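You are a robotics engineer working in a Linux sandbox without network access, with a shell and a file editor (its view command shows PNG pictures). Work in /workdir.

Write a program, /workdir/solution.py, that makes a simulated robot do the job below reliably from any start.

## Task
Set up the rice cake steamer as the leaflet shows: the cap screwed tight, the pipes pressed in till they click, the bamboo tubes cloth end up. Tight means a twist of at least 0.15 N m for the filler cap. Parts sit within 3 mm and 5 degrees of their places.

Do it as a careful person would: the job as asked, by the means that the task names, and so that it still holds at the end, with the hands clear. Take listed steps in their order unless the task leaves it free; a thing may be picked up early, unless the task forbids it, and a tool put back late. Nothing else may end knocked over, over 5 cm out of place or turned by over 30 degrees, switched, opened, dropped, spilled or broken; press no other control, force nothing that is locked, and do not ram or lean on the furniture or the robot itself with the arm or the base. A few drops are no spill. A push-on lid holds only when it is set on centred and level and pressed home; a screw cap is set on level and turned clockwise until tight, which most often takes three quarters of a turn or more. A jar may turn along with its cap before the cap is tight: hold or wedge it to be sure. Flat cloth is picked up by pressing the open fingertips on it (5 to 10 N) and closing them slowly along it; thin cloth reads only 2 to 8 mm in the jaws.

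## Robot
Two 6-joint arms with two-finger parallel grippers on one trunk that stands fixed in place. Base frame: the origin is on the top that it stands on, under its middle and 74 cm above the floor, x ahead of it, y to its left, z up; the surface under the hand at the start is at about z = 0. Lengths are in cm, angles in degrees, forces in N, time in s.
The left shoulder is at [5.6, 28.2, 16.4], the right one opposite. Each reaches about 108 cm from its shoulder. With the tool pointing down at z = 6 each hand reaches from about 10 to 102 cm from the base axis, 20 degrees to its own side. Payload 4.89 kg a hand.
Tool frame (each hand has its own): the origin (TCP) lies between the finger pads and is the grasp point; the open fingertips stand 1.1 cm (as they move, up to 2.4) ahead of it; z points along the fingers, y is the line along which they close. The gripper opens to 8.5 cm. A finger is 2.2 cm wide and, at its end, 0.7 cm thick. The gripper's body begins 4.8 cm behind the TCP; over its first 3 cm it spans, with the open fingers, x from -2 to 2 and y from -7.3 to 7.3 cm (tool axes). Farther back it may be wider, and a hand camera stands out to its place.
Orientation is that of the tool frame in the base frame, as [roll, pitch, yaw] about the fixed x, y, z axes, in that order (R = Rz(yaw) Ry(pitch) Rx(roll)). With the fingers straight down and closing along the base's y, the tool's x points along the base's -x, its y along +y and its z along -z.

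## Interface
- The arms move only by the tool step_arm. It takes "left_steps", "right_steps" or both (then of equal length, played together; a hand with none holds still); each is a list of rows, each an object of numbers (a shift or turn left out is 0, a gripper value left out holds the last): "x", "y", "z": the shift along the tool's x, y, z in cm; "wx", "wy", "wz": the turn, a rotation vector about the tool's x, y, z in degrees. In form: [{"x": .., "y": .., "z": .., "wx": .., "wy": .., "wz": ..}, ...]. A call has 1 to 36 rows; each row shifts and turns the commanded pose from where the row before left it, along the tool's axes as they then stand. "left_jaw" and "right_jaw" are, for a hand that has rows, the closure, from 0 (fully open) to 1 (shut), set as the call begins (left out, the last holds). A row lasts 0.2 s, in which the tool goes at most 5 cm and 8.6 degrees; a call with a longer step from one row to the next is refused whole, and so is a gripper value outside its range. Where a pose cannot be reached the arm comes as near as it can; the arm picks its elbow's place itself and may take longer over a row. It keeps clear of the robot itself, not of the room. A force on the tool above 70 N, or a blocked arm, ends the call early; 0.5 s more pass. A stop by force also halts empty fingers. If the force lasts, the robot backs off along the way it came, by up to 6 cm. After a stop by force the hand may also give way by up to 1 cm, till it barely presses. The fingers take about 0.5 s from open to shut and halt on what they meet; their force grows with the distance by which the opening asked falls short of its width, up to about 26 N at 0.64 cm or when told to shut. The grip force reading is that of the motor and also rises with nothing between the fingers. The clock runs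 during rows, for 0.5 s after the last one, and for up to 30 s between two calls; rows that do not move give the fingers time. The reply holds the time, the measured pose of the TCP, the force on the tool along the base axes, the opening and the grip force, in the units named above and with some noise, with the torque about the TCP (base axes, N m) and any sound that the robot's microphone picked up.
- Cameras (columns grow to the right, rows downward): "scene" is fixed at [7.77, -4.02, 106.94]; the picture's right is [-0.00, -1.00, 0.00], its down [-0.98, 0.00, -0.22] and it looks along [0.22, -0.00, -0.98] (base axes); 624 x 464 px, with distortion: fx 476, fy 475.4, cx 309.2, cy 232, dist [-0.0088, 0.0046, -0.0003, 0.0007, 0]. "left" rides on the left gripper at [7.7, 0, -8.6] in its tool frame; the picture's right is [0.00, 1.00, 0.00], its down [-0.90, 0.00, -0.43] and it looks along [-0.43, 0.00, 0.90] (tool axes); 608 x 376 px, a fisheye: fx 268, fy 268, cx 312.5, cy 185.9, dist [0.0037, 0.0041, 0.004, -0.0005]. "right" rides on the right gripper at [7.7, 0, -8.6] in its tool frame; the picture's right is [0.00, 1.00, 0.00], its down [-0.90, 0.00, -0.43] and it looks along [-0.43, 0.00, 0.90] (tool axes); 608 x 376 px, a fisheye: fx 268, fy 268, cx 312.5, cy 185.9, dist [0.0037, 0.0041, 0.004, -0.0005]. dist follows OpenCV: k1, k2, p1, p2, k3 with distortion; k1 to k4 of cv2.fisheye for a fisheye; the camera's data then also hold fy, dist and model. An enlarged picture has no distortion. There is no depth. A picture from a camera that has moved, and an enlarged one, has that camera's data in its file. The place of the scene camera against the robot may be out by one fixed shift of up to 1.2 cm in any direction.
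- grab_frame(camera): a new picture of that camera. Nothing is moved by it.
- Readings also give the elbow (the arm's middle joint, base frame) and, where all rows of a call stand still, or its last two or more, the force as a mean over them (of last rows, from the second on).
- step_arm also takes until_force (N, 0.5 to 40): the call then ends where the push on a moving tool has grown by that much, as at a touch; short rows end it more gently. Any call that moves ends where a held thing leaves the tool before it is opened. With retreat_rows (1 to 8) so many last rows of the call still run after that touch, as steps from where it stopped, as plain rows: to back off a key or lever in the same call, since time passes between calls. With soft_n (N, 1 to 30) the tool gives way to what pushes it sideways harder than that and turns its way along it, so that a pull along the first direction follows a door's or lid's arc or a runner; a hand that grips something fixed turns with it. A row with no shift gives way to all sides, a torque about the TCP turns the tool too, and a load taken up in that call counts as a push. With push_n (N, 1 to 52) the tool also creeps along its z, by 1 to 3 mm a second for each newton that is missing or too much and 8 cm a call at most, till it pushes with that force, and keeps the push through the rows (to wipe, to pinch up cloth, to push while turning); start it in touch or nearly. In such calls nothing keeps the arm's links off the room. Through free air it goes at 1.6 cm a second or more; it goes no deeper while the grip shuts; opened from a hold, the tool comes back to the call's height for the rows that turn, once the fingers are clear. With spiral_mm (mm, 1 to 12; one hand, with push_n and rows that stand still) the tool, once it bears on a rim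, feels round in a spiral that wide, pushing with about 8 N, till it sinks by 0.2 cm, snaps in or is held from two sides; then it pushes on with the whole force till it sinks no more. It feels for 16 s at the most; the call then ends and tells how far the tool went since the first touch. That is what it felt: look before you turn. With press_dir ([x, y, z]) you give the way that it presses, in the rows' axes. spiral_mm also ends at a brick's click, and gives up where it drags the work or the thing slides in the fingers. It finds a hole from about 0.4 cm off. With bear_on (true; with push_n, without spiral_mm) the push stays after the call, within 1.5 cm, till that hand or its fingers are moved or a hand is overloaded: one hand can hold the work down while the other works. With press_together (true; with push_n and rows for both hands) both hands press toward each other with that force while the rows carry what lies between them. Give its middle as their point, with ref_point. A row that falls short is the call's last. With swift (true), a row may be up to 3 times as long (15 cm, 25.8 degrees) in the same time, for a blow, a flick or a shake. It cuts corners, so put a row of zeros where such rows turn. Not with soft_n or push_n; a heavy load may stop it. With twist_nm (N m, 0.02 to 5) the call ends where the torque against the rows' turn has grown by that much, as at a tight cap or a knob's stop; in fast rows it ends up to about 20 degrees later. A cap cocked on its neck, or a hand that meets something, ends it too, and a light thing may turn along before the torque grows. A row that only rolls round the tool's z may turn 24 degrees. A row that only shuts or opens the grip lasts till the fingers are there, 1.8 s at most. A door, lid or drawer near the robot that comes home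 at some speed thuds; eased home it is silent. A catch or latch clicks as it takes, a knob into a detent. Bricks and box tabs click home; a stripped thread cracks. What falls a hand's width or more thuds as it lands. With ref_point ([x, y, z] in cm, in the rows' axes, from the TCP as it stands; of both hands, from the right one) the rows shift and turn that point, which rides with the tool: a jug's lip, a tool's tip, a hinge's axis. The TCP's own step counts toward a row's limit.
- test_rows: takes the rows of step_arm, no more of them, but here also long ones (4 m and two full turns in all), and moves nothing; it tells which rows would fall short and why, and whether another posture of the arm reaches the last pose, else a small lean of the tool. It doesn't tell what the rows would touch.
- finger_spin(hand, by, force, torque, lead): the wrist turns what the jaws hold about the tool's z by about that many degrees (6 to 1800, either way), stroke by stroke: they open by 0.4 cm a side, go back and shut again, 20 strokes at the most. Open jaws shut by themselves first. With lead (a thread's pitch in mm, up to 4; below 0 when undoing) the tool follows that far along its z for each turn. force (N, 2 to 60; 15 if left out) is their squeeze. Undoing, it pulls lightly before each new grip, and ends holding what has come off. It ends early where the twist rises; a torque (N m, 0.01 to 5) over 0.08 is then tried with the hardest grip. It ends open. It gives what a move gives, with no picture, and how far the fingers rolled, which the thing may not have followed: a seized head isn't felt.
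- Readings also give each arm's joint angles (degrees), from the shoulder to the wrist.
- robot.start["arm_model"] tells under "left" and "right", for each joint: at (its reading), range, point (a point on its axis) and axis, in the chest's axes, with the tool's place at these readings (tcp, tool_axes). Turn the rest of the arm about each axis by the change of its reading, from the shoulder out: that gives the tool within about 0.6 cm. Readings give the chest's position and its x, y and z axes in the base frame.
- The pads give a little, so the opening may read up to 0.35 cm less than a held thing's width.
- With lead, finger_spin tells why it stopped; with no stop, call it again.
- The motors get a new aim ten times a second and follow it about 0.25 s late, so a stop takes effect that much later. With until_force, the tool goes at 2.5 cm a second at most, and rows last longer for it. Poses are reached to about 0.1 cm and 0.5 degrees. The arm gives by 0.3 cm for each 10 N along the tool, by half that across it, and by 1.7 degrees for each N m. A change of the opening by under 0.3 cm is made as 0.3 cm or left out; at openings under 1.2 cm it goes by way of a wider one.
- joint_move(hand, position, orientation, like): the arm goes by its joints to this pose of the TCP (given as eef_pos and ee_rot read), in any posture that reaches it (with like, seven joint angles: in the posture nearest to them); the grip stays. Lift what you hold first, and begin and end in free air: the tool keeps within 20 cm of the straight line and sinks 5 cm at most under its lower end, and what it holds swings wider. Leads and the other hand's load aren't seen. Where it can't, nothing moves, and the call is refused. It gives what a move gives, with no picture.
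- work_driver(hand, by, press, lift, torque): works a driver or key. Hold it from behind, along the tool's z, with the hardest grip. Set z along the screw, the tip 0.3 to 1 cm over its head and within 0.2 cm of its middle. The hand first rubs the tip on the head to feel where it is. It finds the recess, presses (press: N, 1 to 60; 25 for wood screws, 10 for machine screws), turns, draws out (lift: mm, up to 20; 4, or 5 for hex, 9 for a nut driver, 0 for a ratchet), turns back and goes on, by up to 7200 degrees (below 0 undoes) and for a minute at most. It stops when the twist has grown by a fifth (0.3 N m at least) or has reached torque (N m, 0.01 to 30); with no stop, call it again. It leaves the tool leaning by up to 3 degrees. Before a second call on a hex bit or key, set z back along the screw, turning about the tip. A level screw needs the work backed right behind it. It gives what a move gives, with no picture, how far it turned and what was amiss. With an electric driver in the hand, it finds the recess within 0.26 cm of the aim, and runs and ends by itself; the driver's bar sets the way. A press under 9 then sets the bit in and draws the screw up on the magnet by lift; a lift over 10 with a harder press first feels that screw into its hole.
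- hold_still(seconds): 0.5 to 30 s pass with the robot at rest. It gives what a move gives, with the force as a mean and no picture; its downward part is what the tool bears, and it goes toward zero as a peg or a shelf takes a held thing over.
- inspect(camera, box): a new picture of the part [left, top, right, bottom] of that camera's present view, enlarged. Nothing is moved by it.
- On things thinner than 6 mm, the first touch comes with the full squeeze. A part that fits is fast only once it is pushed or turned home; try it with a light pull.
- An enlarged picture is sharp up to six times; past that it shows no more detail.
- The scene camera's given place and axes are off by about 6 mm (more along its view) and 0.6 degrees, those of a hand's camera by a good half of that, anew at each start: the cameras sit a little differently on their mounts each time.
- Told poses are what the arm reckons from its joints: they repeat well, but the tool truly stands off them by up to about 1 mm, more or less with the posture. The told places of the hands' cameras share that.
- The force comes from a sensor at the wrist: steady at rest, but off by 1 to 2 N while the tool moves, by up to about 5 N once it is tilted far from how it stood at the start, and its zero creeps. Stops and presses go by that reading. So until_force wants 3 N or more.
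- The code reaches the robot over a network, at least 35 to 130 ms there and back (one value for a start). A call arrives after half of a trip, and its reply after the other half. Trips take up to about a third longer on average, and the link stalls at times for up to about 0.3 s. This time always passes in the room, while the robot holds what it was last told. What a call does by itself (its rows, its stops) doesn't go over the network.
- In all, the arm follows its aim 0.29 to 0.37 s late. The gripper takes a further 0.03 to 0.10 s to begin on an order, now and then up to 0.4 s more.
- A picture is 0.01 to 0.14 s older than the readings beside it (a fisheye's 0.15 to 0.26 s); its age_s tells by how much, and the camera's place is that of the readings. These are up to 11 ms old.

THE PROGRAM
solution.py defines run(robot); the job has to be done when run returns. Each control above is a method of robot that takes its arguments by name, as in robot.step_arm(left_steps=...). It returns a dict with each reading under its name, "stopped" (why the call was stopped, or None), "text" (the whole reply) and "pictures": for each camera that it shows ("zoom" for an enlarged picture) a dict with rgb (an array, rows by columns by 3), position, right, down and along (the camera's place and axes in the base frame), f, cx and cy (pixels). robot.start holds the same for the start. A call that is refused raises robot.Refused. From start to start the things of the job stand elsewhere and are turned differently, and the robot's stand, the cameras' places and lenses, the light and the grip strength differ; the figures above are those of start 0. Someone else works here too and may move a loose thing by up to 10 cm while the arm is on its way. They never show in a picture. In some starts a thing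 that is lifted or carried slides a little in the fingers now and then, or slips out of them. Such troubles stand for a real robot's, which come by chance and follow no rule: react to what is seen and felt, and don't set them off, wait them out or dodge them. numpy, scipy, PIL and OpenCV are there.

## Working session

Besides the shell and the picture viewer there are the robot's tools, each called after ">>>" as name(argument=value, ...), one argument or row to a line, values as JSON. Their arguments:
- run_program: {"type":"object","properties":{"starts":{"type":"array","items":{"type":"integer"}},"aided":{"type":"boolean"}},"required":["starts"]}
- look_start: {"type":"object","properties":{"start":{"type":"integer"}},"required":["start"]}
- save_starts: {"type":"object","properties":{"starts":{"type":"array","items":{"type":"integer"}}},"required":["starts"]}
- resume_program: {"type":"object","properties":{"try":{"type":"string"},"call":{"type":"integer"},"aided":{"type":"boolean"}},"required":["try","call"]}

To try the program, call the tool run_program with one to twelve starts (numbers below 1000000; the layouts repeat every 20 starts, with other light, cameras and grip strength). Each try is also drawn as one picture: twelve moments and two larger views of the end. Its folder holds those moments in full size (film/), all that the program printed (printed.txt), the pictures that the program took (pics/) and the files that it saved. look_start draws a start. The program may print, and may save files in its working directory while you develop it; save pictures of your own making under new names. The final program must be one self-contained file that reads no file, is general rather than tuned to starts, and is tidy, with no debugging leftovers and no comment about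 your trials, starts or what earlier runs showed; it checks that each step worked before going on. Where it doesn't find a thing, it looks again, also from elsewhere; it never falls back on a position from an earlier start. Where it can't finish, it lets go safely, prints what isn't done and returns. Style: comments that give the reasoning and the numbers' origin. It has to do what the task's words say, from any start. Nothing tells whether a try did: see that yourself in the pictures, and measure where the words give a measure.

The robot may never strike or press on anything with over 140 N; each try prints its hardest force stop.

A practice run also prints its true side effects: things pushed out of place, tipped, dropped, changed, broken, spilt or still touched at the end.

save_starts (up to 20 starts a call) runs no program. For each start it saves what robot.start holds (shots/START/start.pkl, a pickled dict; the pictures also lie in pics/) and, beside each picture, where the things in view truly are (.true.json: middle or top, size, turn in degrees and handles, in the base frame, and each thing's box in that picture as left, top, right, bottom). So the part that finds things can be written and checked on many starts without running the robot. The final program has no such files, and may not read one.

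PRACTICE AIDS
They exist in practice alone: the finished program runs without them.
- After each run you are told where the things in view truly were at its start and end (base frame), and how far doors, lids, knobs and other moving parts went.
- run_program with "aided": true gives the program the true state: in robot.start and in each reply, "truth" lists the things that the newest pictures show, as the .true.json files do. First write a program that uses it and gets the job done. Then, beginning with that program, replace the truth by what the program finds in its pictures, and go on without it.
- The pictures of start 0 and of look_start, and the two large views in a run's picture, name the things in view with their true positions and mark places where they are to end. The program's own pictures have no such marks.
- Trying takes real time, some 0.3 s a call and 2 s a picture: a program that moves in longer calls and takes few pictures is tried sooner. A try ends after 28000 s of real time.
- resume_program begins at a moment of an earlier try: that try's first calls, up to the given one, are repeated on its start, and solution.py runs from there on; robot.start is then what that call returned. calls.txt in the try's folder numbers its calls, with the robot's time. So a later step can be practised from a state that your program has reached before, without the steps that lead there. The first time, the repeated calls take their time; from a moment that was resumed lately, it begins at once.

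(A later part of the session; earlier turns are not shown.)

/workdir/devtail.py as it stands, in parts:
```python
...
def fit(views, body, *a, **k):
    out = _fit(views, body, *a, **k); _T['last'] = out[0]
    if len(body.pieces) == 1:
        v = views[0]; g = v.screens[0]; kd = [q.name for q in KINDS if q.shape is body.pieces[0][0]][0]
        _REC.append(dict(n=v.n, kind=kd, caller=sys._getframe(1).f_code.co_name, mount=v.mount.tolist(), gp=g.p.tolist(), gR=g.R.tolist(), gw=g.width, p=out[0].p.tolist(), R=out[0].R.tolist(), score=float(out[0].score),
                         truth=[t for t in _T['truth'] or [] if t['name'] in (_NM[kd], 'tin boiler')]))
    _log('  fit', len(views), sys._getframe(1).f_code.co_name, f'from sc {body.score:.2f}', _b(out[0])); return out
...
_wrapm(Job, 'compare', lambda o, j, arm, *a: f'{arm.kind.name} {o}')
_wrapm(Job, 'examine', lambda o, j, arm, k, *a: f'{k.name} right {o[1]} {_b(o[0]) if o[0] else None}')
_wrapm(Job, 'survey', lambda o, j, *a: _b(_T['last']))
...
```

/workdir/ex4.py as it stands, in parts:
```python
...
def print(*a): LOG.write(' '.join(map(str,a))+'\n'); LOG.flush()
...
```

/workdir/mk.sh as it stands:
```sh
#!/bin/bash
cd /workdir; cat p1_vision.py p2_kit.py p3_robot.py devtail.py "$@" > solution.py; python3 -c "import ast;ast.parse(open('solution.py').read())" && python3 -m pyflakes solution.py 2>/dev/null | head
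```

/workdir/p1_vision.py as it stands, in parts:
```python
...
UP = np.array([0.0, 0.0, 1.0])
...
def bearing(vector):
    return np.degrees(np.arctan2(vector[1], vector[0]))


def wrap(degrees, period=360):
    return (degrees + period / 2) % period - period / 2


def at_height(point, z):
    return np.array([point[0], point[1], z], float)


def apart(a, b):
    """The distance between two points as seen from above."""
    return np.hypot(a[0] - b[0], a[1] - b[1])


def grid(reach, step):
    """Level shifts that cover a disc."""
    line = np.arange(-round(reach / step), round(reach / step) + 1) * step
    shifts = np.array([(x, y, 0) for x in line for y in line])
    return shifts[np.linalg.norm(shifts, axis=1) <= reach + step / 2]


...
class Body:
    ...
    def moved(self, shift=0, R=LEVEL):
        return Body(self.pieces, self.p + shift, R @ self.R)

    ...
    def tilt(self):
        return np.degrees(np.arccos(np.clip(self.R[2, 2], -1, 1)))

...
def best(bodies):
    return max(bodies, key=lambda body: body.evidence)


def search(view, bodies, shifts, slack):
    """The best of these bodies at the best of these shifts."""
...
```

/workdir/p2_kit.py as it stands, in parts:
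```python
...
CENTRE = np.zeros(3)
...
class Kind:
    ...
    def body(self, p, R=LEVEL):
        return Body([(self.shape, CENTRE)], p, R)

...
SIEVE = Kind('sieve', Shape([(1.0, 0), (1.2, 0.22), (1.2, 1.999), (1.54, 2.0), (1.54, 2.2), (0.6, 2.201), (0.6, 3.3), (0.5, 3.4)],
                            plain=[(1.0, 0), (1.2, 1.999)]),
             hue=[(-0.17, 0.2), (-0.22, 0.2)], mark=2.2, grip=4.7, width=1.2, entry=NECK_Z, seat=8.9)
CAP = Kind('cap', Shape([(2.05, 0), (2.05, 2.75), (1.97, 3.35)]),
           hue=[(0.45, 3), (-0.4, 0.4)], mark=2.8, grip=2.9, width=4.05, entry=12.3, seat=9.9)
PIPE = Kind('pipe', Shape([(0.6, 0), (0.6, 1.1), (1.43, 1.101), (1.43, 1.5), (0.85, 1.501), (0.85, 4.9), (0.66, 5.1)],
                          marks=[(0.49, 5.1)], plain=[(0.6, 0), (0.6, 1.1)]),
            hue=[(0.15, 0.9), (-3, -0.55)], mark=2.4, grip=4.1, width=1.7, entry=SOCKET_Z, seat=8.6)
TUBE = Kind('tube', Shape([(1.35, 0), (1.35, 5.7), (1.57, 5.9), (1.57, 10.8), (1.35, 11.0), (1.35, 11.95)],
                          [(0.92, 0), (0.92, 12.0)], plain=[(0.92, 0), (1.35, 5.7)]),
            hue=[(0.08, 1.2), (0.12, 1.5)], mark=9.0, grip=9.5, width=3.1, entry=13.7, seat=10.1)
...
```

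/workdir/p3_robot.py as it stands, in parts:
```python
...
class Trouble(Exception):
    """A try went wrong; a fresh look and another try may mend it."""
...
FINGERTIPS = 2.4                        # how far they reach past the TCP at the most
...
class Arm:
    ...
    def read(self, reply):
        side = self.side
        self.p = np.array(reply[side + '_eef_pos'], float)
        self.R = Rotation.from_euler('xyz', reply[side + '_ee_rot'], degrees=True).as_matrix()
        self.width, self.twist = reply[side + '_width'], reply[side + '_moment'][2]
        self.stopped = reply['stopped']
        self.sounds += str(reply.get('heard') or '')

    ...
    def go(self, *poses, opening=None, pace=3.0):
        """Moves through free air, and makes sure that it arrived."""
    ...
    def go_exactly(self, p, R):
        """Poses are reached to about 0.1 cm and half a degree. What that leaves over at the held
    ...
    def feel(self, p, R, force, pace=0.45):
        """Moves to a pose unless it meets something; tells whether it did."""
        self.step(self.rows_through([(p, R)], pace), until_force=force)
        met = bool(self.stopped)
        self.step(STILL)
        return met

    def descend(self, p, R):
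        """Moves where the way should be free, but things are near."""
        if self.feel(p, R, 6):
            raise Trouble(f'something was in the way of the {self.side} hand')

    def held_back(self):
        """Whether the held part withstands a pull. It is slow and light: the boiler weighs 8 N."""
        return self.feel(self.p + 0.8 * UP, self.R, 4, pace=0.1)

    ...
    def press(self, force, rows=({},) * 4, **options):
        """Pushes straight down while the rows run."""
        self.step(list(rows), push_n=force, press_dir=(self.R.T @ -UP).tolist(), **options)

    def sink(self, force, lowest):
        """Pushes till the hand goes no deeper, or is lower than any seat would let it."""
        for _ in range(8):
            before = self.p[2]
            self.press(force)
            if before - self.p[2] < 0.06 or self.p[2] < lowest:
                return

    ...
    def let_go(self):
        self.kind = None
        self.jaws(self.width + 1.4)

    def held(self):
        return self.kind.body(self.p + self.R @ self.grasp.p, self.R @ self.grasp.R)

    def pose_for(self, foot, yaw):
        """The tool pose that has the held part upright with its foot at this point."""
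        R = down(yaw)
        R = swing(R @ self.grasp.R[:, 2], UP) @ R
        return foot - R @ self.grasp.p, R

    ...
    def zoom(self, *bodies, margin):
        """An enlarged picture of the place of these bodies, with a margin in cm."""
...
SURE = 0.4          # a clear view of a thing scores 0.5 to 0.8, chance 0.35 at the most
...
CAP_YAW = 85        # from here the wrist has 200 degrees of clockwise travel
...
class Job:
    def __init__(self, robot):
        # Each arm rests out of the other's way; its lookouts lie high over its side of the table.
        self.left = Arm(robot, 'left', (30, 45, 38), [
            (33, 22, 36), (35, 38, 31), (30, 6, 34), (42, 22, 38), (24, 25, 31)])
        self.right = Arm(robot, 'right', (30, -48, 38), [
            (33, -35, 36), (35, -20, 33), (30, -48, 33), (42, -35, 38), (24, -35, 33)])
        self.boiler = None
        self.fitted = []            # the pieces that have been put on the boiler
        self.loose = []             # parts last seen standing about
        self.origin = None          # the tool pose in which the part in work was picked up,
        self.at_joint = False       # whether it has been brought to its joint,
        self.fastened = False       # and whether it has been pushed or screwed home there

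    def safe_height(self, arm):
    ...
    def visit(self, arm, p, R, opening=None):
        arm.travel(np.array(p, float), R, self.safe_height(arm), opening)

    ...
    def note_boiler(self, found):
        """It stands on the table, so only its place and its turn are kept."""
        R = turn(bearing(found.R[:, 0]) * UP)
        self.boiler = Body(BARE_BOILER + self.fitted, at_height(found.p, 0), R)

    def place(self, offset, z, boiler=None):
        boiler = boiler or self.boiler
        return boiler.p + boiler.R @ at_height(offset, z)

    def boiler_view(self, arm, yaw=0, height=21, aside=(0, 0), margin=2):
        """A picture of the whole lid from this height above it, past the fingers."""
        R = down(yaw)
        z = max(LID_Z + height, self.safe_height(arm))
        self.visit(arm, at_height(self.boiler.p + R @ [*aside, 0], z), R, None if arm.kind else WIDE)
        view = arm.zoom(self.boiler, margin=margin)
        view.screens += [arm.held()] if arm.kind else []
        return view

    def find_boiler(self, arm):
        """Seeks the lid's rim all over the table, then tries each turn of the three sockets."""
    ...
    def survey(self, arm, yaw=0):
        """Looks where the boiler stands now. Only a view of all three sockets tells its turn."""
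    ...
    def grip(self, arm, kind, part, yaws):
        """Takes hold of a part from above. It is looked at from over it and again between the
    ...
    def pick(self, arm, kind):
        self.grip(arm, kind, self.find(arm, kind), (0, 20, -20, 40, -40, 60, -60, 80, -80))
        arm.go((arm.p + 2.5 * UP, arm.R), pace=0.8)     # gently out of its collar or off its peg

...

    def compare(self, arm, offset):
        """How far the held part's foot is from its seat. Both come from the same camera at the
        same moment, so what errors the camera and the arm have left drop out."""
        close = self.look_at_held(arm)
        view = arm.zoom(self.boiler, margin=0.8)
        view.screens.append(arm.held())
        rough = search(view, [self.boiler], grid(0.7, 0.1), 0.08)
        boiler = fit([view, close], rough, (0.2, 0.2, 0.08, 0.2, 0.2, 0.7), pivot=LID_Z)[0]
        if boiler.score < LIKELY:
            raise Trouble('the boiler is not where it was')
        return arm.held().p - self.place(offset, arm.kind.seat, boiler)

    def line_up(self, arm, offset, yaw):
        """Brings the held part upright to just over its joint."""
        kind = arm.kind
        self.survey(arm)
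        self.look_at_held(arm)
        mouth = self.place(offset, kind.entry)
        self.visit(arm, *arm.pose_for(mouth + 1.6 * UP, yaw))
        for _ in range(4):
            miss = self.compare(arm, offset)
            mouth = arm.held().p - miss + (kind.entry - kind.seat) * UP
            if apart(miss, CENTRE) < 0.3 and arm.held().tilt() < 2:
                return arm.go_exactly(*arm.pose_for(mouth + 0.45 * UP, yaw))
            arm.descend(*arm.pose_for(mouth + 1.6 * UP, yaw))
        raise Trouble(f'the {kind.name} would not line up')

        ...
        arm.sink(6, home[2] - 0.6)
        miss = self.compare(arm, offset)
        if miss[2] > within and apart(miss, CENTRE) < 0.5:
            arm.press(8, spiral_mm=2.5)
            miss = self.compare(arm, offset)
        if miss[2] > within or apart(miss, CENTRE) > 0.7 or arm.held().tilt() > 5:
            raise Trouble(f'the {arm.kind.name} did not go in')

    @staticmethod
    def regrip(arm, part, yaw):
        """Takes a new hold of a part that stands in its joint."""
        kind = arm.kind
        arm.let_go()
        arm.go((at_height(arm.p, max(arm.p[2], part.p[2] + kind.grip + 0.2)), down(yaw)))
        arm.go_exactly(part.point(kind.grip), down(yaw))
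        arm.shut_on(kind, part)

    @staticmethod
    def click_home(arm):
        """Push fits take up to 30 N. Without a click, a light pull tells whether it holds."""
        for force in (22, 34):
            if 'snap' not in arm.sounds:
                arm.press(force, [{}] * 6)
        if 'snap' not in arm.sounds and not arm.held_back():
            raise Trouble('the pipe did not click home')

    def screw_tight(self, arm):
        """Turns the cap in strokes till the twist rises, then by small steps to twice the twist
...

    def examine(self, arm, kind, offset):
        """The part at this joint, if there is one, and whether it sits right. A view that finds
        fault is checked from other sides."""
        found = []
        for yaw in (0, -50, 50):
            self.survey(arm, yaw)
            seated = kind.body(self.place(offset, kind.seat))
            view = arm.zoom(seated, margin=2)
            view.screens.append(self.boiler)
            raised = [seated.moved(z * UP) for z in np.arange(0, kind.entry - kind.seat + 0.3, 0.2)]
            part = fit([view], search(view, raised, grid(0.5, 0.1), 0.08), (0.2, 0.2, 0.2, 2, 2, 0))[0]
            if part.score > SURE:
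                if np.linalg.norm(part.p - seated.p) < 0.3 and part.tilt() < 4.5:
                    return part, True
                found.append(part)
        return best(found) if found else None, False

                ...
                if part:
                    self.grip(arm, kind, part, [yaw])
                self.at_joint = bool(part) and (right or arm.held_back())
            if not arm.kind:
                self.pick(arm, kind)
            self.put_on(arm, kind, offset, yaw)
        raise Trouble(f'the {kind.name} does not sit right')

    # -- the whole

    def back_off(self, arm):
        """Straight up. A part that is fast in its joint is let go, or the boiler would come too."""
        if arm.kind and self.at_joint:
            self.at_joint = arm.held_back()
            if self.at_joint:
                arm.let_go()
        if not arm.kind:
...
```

```bash
cd /workdir && python3 - <<'E'
s=open('p3_robot.py').read()
def rep(a,b):
    global s
    assert s.count(a)==1,(s.count(a),a); s=s.replace(a,b)
rep("""        self.origin = None          # the tool pose in which the part in work was picked up,
        self.at_joint = False       # whether it has been brought to its joint,
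        self.fastened = False       # and whether it has been pushed or screwed home there
""","""        self.kind = self.offset = None      # the part in work, and where on the lid it belongs;
        self.origin = None          # the tool pose in which it was picked up;
        self.at_joint = False       # whether the hand has it in its joint;
        self.fastened = False       # whether it has been pushed or screwed home there
""")
rep("""        view.screens += [arm.held()] if arm.kind else []
        return view
""","""        view.screens += [arm.held()] if arm.kind else []
        view.screens += [self.seated()] if self.kind else []        # it may be there by now
        return view
""")
rep("""    def place(self, offset, z, boiler=None):
        boiler = boiler or self.boiler
        return boiler.p + boiler.R @ at_height(offset, z)
""","""    def seated(self, boiler=None):
        \"\"\"The part in work as it is to sit.\"\"\"
        boiler = boiler or self.boiler
        return self.kind.body(boiler.p + boiler.R @ at_height(self.offset, self.kind.seat))
""")
rep("def compare(self, arm, offset):","def compare(self, arm):")
rep("""            raise Trouble('the boiler is not where it was')
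        return arm.held().p - self.place(offset, arm.kind.seat, boiler)""","""            raise Trouble('the boiler is not where it was')
        return arm.held().p - self.seated(boiler).p""")
a=s.index("    def line_up("); b=s.index("    @staticmethod\n    def regrip")
s=s[:a]+'''    def line_up(self, arm, yaw):
        """Brings the held part upright to just over its joint, looking again as it nears."""
        kind, seat = arm.kind, self.seated().p

        def over(gap):
            return arm.pose_for(seat + (kind.entry - kind.seat + gap) * UP, yaw)

        self.visit(arm, *over(4))
        for look in range(5):
            miss = self.compare(arm)
            seat = arm.held().p - miss
            if look and apart(miss, CENTRE) < 0.3 and arm.held().tilt() < 2:
                return arm.go_exactly(*over(0.45))
            arm.descend(*over(1.6))
        raise Trouble(f'the {kind.name} would not line up')

    def lower(self, arm, within):
        """Lowers the part till its foot is within so much of the seat. If a rim holds it up,
        the hand feels round for the way in."""
        home = arm.p + (arm.kind.seat - arm.held().p[2]) * UP
        arm.feel(home, arm.R, 4)
        arm.sink(6, home[2] - 0.6)
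        miss = self.compare(arm)
        if miss[2] > within and apart(miss, CENTRE) < 0.5:
            arm.press(8, spiral_mm=2.5)
            miss = self.compare(arm)
        if miss[2] > within or apart(miss, CENTRE) > 0.7 or arm.held().tilt() > 5:
            raise Trouble(f'the {arm.kind.name} did not go in')

'''+s[b:]
a=s.index("    def examine("); b=s.index("    # -- the whole")
s=s[:a]+'''    def examine(self, arm):
        """The part at the joint, if there is one, and whether it sits right. A view that finds
        fault is checked from other sides."""
        found = []
        for yaw in (0, -50, 50):
            self.survey(arm, yaw)
            seated = self.seated()
            view = arm.zoom(seated, margin=2)
            view.screens.append(self.boiler)
            heights = np.arange(0, self.kind.entry - self.kind.seat + 0.3, 0.2)
            rough = search(view, [seated.moved(z * UP) for z in heights], grid(0.5, 0.1), 0.08)
            part = fit([view], rough, (0.2, 0.2, 0.2, 2, 2, 0))[0]
            if part.score > SURE:
                if np.linalg.norm(part.p - seated.p) < 0.3 and part.tilt() < 4.5:
                    return part, True
                found.append(part)
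        return best(found) if found else None, False

    def put_on(self, arm, yaw):
        """Brings the held part into its joint, fastens it and takes the hand away."""
        kind = self.kind
        if not self.at_joint:
            arm.sounds, self.fastened = '', False
            self.line_up(arm, yaw)
            self.at_joint = True
        # The cap starts its thread 0.7 cm above its seat; a pipe rests on its catch.
        self.lower(arm, {CAP: 1.0, PIPE: 0.6}.get(kind, 0.22))
        if kind in (CAP, PIPE) and arm.grasp.p[2] > kind.grip + 0.7:
            self.regrip(arm, kind.body(arm.held().p), yaw)          # it has slid to the fingertips
        if kind is CAP:
            self.screw_tight(arm)
        if kind is PIPE:
            self.click_home(arm)
        self.fastened = True
        arm.let_go()
        arm.go((at_height(arm.p, kind.seat + kind.shape.height + FINGERTIPS + 1), arm.R), pace=1.0)

    def install(self, arm, kind, offset):
        """Works on one joint, from wherever an earlier try has left it, till it sits right."""
        self.kind, self.offset = kind, offset
        # The fingers close along the ring of sockets, where they meet neither cap nor neighbours.
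        yaw = wrap(bearing(self.boiler.R @ offset), 180) if offset.any() else CAP_YAW * (kind is CAP)
        if arm.kind:
            self.survey(arm)
        for _ in range(3):
            if self.origin and not arm.kind:
                part, right = self.examine(arm)
                if right and (self.fastened or kind in (SIEVE, TUBE)):
                    self.fitted.append((kind.shape, at_height(offset, kind.seat)))
                    self.origin, self.at_joint, self.fastened = None, False, False
                    return self.note_boiler(self.boiler)
                if part:
                    self.grip(arm, kind, part, [yaw])
                self.at_joint = bool(part) and (right or arm.held_back())
            if not arm.kind:
                self.pick(arm, kind)
            self.put_on(arm, yaw)
        raise Trouble(f'the {kind.name} does not sit right')

'''+s[b:]
rep("mark=2.2, grip=4.7","mark=2.2, grip=4.8") if 0 else None
open('p3_robot.py','w').write(s)
s=open('p2_kit.py').read(); rep("mark=2.2, grip=4.7","mark=2.2, grip=4.8"); open('p2_kit.py','w').write(s)
s=open('devtail.py').read()
rep("lambda o, j, arm, k, *a: f'{k.name} right","lambda o, j, arm: f'{j.kind.name} right")
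open('devtail.py','w').write(s)
E
./mk.sh
```

```text
(no output)
```

>>> run_program(
  starts=[40,42,45],
  aided=true,
)

```text
start 40: the program ran to its end; ended at 614 s after 366 calls; force stops 0; side effects: none; picture: runs/017_start40/film.png
truly, at the start (base frame, cm): tin boiler middle [28.2, -9.5, 5.5], turned -90.0 degrees; bamboo tube middle [34.0, -29.0, 6.4], turned -90.0 degrees; bamboo tube middle [34.0, -37.5, 6.4], turned -90.0 degrees; bamboo tube middle [34.0, -46.0, 6.4], turned -90.0 degrees; filler sieve middle [27.0, 20.8, 2.1], turned -100.0 degrees; steam pipe middle [40.1, 32.2, 3.1], turned -100.0 degrees; steam pipe middle [38.7, 23.8, 3.1], turned -100.0 degrees; steam pipe middle [37.2, 15.4, 3.1], turned -100.0 degrees; filler cap middle [28.7, 30.6, 2.1], turned -100.0 degrees; steamer leaflet middle [60.6, -8.4, 13.3], turned -90.0 degrees; beige parts tray middle [34.7, 24.5, 0.8], turned -100.0 degrees; beige peg tray middle [34.0, -37.5, 1.1], turned -90.0 degrees; yellow t-shirt middle [46.0, 53.3, 2.6], its own corners (two of the hem, then the upper outer ends) [[42.5, 55.0, 0.2], [41.1, 53.1, 0.2], [45.9, 44.7, 0.1], [37.3, 63.0, 0.1]], the middle of its top edge [47.0, 58.7, 0.2], 24% lying open
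truly, at the end (base frame, cm): tin boiler middle [28.2, -9.5, 5.5], turned -90.0 degrees; bamboo tube middle [25.1, -14.7, 16.1], turned -30.0 degrees; bamboo tube middle [34.2, -9.6, 16.1], turned -130.0 degrees; bamboo tube middle [25.2, -4.4, 16.1], turned 169.0 degrees; steam pipe middle [34.2, -9.6, 11.2], turned -101.0 degrees; steam pipe middle [25.2, -4.3, 11.2], turned -160.0 degrees; steam pipe middle [25.1, -14.7, 11.2], turned -41.0 degrees; filler cap middle [28.2, -9.5, 11.6], turned 165.0 degrees; beige peg tray middle [34.0, -37.5, 1.1], turned -90.0 degrees; yellow t-shirt middle [46.0, 53.3, 2.6], its own corners (two of the hem, then the upper outer ends) [[42.5, 55.0, 0.2], [41.1, 53.1, 0.2], [45.9, 44.7, 0.1], [37.3, 63.0, 0.1]], the middle of its top edge [47.0, 58.7, 0.2], 24% lying open; beige parts tray middle [34.7, 24.5, 0.8], turned -100.0 degrees
the sieve is no longer where it was; trying again
The steamer is set up.

start 42: the program ran to its end; ended at 599 s after 352 calls; force stops 0; side effects: none; picture: runs/017_start42/film.png
truly, at the start (base frame, cm): tin boiler middle [36.2, 1.9, 5.5], turned -93.0 degrees; bamboo tube middle [35.2, -20.3, 6.4], turned -84.0 degrees; bamboo tube middle [36.1, -28.7, 6.4], turned -84.0 degrees; bamboo tube middle [37.1, -37.2, 6.4], turned -84.0 degrees; filler sieve middle [32.2, 30.4, 2.1], turned -100.0 degrees; steam pipe middle [45.4, 41.8, 3.1], turned -100.0 degrees; steam pipe middle [43.9, 33.5, 3.1], turned -100.0 degrees; steam pipe middle [42.5, 25.1, 3.1], turned -100.0 degrees; filler cap middle [33.9, 40.3, 2.1], turned -100.0 degrees; steamer leaflet middle [65.6, 1.6, 13.3], turned -90.0 degrees; beige parts tray middle [40.0, 34.2, 0.8], turned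 -100.0 degrees; yellow t-shirt middle [51.0, 63.3, 2.6], its own corners (two of the hem, then the upper outer ends) [[47.5, 65.0, 0.2], [46.1, 63.1, 0.2], [50.9, 54.6, 0.1], [42.3, 73.0, 0.1]], the middle of its top edge [52.0, 68.6, 0.2], 24% lying open
truly, at the end (base frame, cm): tin boiler middle [36.1, 1.8, 5.5], turned -93.0 degrees; bamboo tube middle [33.4, 7.2, 16.1], turned -175.0 degrees; bamboo tube middle [42.1, 1.5, 16.1], turned -126.0 degrees; bamboo tube middle [32.9, -3.2, 16.1], turned -27.0 degrees; steam pipe middle [42.1, 1.5, 11.2], turned -104.0 degrees; steam pipe middle [33.4, 7.2, 11.2], turned -164.0 degrees; steam pipe middle [32.9, -3.2, 11.2], turned -42.0 degrees; filler cap middle [36.1, 1.8, 11.6], turned 150.0 degrees; beige parts tray middle [40.0, 34.1, 0.8], turned -100.0 degrees; beige peg tray middle [36.1, -28.7, 1.1], turned -84.0 degrees; yellow t-shirt middle [51.0, 63.3, 2.6], its own corners (two of the hem, then the upper outer ends) [[47.5, 65.0, 0.2], [46.1, 63.1, 0.2], [50.9, 54.6, 0.1], [42.3, 73.0, 0.1]], the middle of its top edge [52.0, 68.6, 0.2], 24% lying open
The steamer is set up.

start 45: the program ran to its end; ended at 616 s after 370 calls; force stops 0; side effects: none; picture: runs/017_start45/film.png
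truly, at the start (base frame, cm): tin boiler middle [35.7, 2.3, 5.5], turned -88.0 degrees; bamboo tube middle [35.1, -21.2, 6.4], turned -84.0 degrees; bamboo tube middle [36.1, -29.6, 6.4], turned -84.0 degrees; bamboo tube middle [37.0, -38.1, 6.4], turned -84.0 degrees; filler sieve middle [30.9, 31.2, 2.1], turned -98.0 degrees; steam pipe middle [43.7, 43.0, 3.1], turned -98.0 degrees; steam pipe middle [42.5, 34.6, 3.1], turned -98.0 degrees; steam pipe middle [41.4, 26.2, 3.1], turned -98.0 degrees; filler cap middle [32.3, 41.1, 2.1], turned -98.0 degrees; steamer leaflet middle [65.6, 1.6, 13.3], turned -90.0 degrees; yellow t-shirt middle [51.0, 63.3, 2.6], its own corners (two of the hem, then the upper outer ends) [[47.5, 65.0, 0.2], [46.1, 63.1, 0.2], [50.9, 54.7, 0.1], [42.3, 73.0, 0.1]], the middle of its top edge [52.0, 68.7, 0.2], 24% lying open; beige parts tray middle [38.6, 35.2, 0.8], turned -98.0 degrees
truly, at the end (base frame, cm): tin boiler middle [35.8, 2.2, 5.5], turned -90.0 degrees; bamboo tube middle [32.8, 7.4, 16.1], turned -172.0 degrees; bamboo tube middle [32.7, -3.0, 16.1], turned -9.0 degrees; bamboo tube middle [41.7, 2.2, 16.1], turned -123.0 degrees; steam pipe middle [32.8, 7.4, 11.2], turned -161.0 degrees; steam pipe middle [32.7, -3.0, 11.2], turned -40.0 degrees; steam pipe middle [41.8, 2.2, 11.2], turned -101.0 degrees; filler cap middle [35.8, 2.2, 11.6], turned 165.0 degrees; beige parts tray middle [38.6, 35.2, 0.8], turned -98.0 degrees; beige peg tray middle [36.1, -29.6, 1.1], turned -84.0 degrees; yellow t-shirt middle [51.0, 63.3, 2.6], its own corners (two of the hem, then the upper outer ends) [[47.5, 65.0, 0.2], [46.1, 63.1, 0.2], [50.9, 54.7, 0.1], [42.3, 73.0, 0.1]], the middle of its top edge [52.0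, 68.7, 0.2], 24% lying open
The steamer is set up.
```

```bash
cd /workdir && cat > st.py <<'E'
import glob,re,sys,collections,numpy as np
S=collections.defaultdict(list)
for pat in sys.argv[1:]:
  for f in sorted(glob.glob(f'runs/{pat}*/log.txt')):
    out=[];g0=None;ok=0;tw=[];kind='sieve';F=0
    for l in open(f):
        n=l.split()[0]
        m=re.match(r'\[(\d+)\] (pick|look_at_held) (\w+) grasp \[([^\]]*)\]',l)
        if m:
            g=[float(x) for x in m.group(4).split()]
            if m.group(2)!='pick' and g0 and max(abs(g[2]-g0[2]),abs(g[0]-g0[0]))>0.3: out.append(f'{n}{m.group(3)} dz {g[2]-g0[2]:.1f} dx {g[0]-g0[0]:.1f}')
            g0=g
        if 'TROUBLE in' in l and (not out or not out[-1].startswith(n+'!')): out.append(n+'!'+' '.join(l.split()[4:])[:45])
        if 'spiral' in l: out.append(n+'spiral')
        if 'Traceback' in l: out.append('CRASH')
        if re.search(r'install \w+ OK',l): ok+=1
        if "'push_n': 12" in l: tw.append(float(re.search(r'Mz (\S+)',l).group(1)))
        if "'push_n': 34" in l: out.append(n+'34N')
        if 'right False' in l: out.append(n+'notright')
        m=re.search(r'F \[([^\]]*)\]',l)
        if m: F=max(F,np.linalg.norm([float(x) for x in m.group(1).split(',')]))
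        m=re.match(r'\[\d+\] +(fit \d \w+|survey|look_at_held|find|examine) .* sc ([\d.]+) ev \S+ (\w+ )?err \[([^\]]*)\]',l)
        if m and m.group(1) not in('fit 1 look_at_held','fit 1 examine','fit 1 pin_down_boiler'): S[m.group(1),(m.group(3) or '').strip()].append([float(m.group(2))]+[float(x) for x in m.group(4).split()])
    print(f.split('/')[1],'ok',ok,'twist',max(tw or [0]),'F',round(F),out)
if len(S) and __import__('os').environ.get('V'):
  for k,v in sorted(S.items()):
    v=np.array(v); print(k,len(v),'score',np.percentile(v[:,0],[0,5,50]).round(2),'err med',np.median(v[:,1:],0).round(2),'p95',np.percentile(abs(v[:,1:]-np.median(v[:,1:],0)),95,axis=0).round(2))
E
V=1 python3 st.py 017; grep -B8 -A3 -m1 TROUBLE runs/017_start40/log.txt | cut -c1-200
```

```text
017_start40 ok 8 twist 0.48 F 23 ['[30]!the sieve is no longer where it was']
017_start42 ok 8 twist 0.59 F 23 ['[143]pipe dz 0.5 dx 0.0', '[259]tube dz 2.4 dx -0.0']
017_start45 ok 8 twist 0.5 F 24 ['[144]pipe dz 0.4 dx 0.1', '[181]pipe dz 0.9 dx 0.1', '[227]pipe dz 0.9 dx 0.1', '[244]spiral', '[360]spiral']
('examine', 'cap') 3 score [0.53 0.53 0.55] err med [-0.04 -0.02  0.  ] p95 [0.05 0.07 0.04]
('examine', 'pipe') 9 score [0.67 0.67 0.72] err med [ 0.02 -0.03 -0.12] p95 [0.1  0.07 0.11]
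('examine', 'sieve') 3 score [0.68 0.68 0.7 ] err med [ 0.01 -0.05 -0.1 ] p95 [0.04 0.04 0.05]
('examine', 'tube') 9 score [0.57 0.57 0.64] err med [-0.11 -0.01  0.14] p95 [0.07 0.14 0.05]
('find', 'cap') 3 score [0.54 0.54 0.54] err med [ 0.01  0.01 -0.04] p95 [0.03 0.04 0.04]
('find', 'pipe') 9 score [0.64 0.64 0.65] err med [ 0.    0.04 -0.17] p95 [0.08 0.09 0.02]
('find', 'sieve') 4 score [0.73 0.73 0.76] err med [-0.04 -0.   -0.06] p95 [0.08 0.08 0.03]
('find', 'tube') 9 score [0.64 0.64 0.66] err med [-0.09  0.    0.  ] p95 [0.11 0.13 0.04]
('fit 1 calibrate', '') 18 score [0.61 0.61 0.64] err med [ 0.08 -0.01 -0.18] p95 [0.43 0.61 0.65]
('fit 1 pin_down', 'cap') 9 score [0.43 0.43 0.49] err med [ 0.06 -0.01 -0.09] p95 [0.15 0.05 0.06]
('fit 1 pin_down', 'pipe') 27 score [0.55 0.56 0.64] err med [ 0.12  0.01 -0.17] p95 [0.18 0.09 0.06]
('fit 1 pin_down', 'sieve') 11 score [0.06 0.31 0.6 ] err med [ 0.05 -0.01 -0.05] p95 [2.56 1.35 0.03]
('fit 1 pin_down', 'tube') 29 score [0.22 0.4  0.64] err med [-0.09 -0.02  0.06] p95 [2.29 9.21 5.91]
('fit 2 compare', '') 74 score [0.42 0.48 0.56] err med [-0.   -0.04 -0.02] p95 [0.14 0.14 0.08]
('fit 3 calibrate', '') 6 score [0.64 0.64 0.66] err med [-0.06  0.    0.  ] p95 [0.11 0.09 0.  ]
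('look_at_held', 'cap') 9 score [0.43 0.43 0.47] err med [ 0.    0.11 -0.13] p95 [0.06 0.08 0.1 ]
('look_at_held', 'pipe') 28 score [0.57 0.57 0.6 ] err med [ 0.11 -0.03 -0.12] p95 [0.11 0.21 0.14]
('look_at_held', 'sieve') 9 score [0.4  0.42 0.48] err med [ 0.1  -0.03 -0.01] p95 [0.06 0.08 0.04]
('look_at_held', 'tube') 28 score [0.46 0.46 0.5 ] err med [-0.07 -0.05  0.04] p95 [0.07 0.13 0.31]
('survey', '') 24 score [0.56 0.57 0.59] err med [-0.02 -0.05  0.  ] p95 [0.18 0.15 0.03]
[23] calibrate [-0.12  0.16 -0.03 -0.15  0.09 -0.27]
[24]    step l 17 {'left_jaw': 0.0} [32.9, 21.91, 36.13] [179.7, 0.0, -179.8] F [-0.2, -0.3, 0.2] Mz 0.01 w 8.53 0.0 
[26]   fit 1 pin_down from sc 0.78 p [26.89 20.78  0.37] tilt 0.1 sc 0.84 ev 123 sieve err [-0.12 -0.01 -0.03] ttilt 0 tfoot 0.4 tyaw -100.0
[26] find p [26.89 20.78  0.37] tilt 0.1 sc 0.84 ev 123 sieve err [-0.12 -0.01 -0.03] ttilt 0 tfoot 0.4 tyaw -100.0
[27]    step l 10 {'left_jaw': 0.4258823529411765} [26.86, 20.81, 16.79] [-179.9, -0.3, -179.7] F [-0.4, -0.1, 0.8] Mz 0.0 w 4.92 0.1 
[28]    step l 21 {'until_force': 6} [26.9, 20.8, 7.72] [-179.9, 0.1, 179.7] F [0.2, 0.2, 0.4] Mz 0.01 w 4.92 0.1 
[29]    step l 2 {} [26.9, 20.8, 7.73] [-179.8, 0.1, 179.7] F [-0.2, 0.1, 0.4] Mz 0.01 w 4.92 0.0 
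[30]   fit 1 pin_down from sc 0.10 p [27.33 19.98  0.38] tilt 0.1 sc 0.06 ev -27 sieve err [-4.88 -2.61 -0.02] ttilt 0 tfoot 0.4 tyaw -99.0
[30] TROUBLE in pick the sieve is no longer where it was
[30] TROUBLE in install the sieve is no longer where it was
[31]    step l 4 {'left_jaw': 0.30352941176470594} [26.9, 20.8, 7.73] [-179.8, 0.1, 179.7] F [-0.2, 0.3, 0.6] Mz 0.01 w 5.92 0.0 
[32]    step l 12 {} [26.87, 20.81, 16.7] [-179.8, 0.1, 179.7] F [-0.3, 0.0, -0.4] Mz -0.01 w 5.92 0.0 
```

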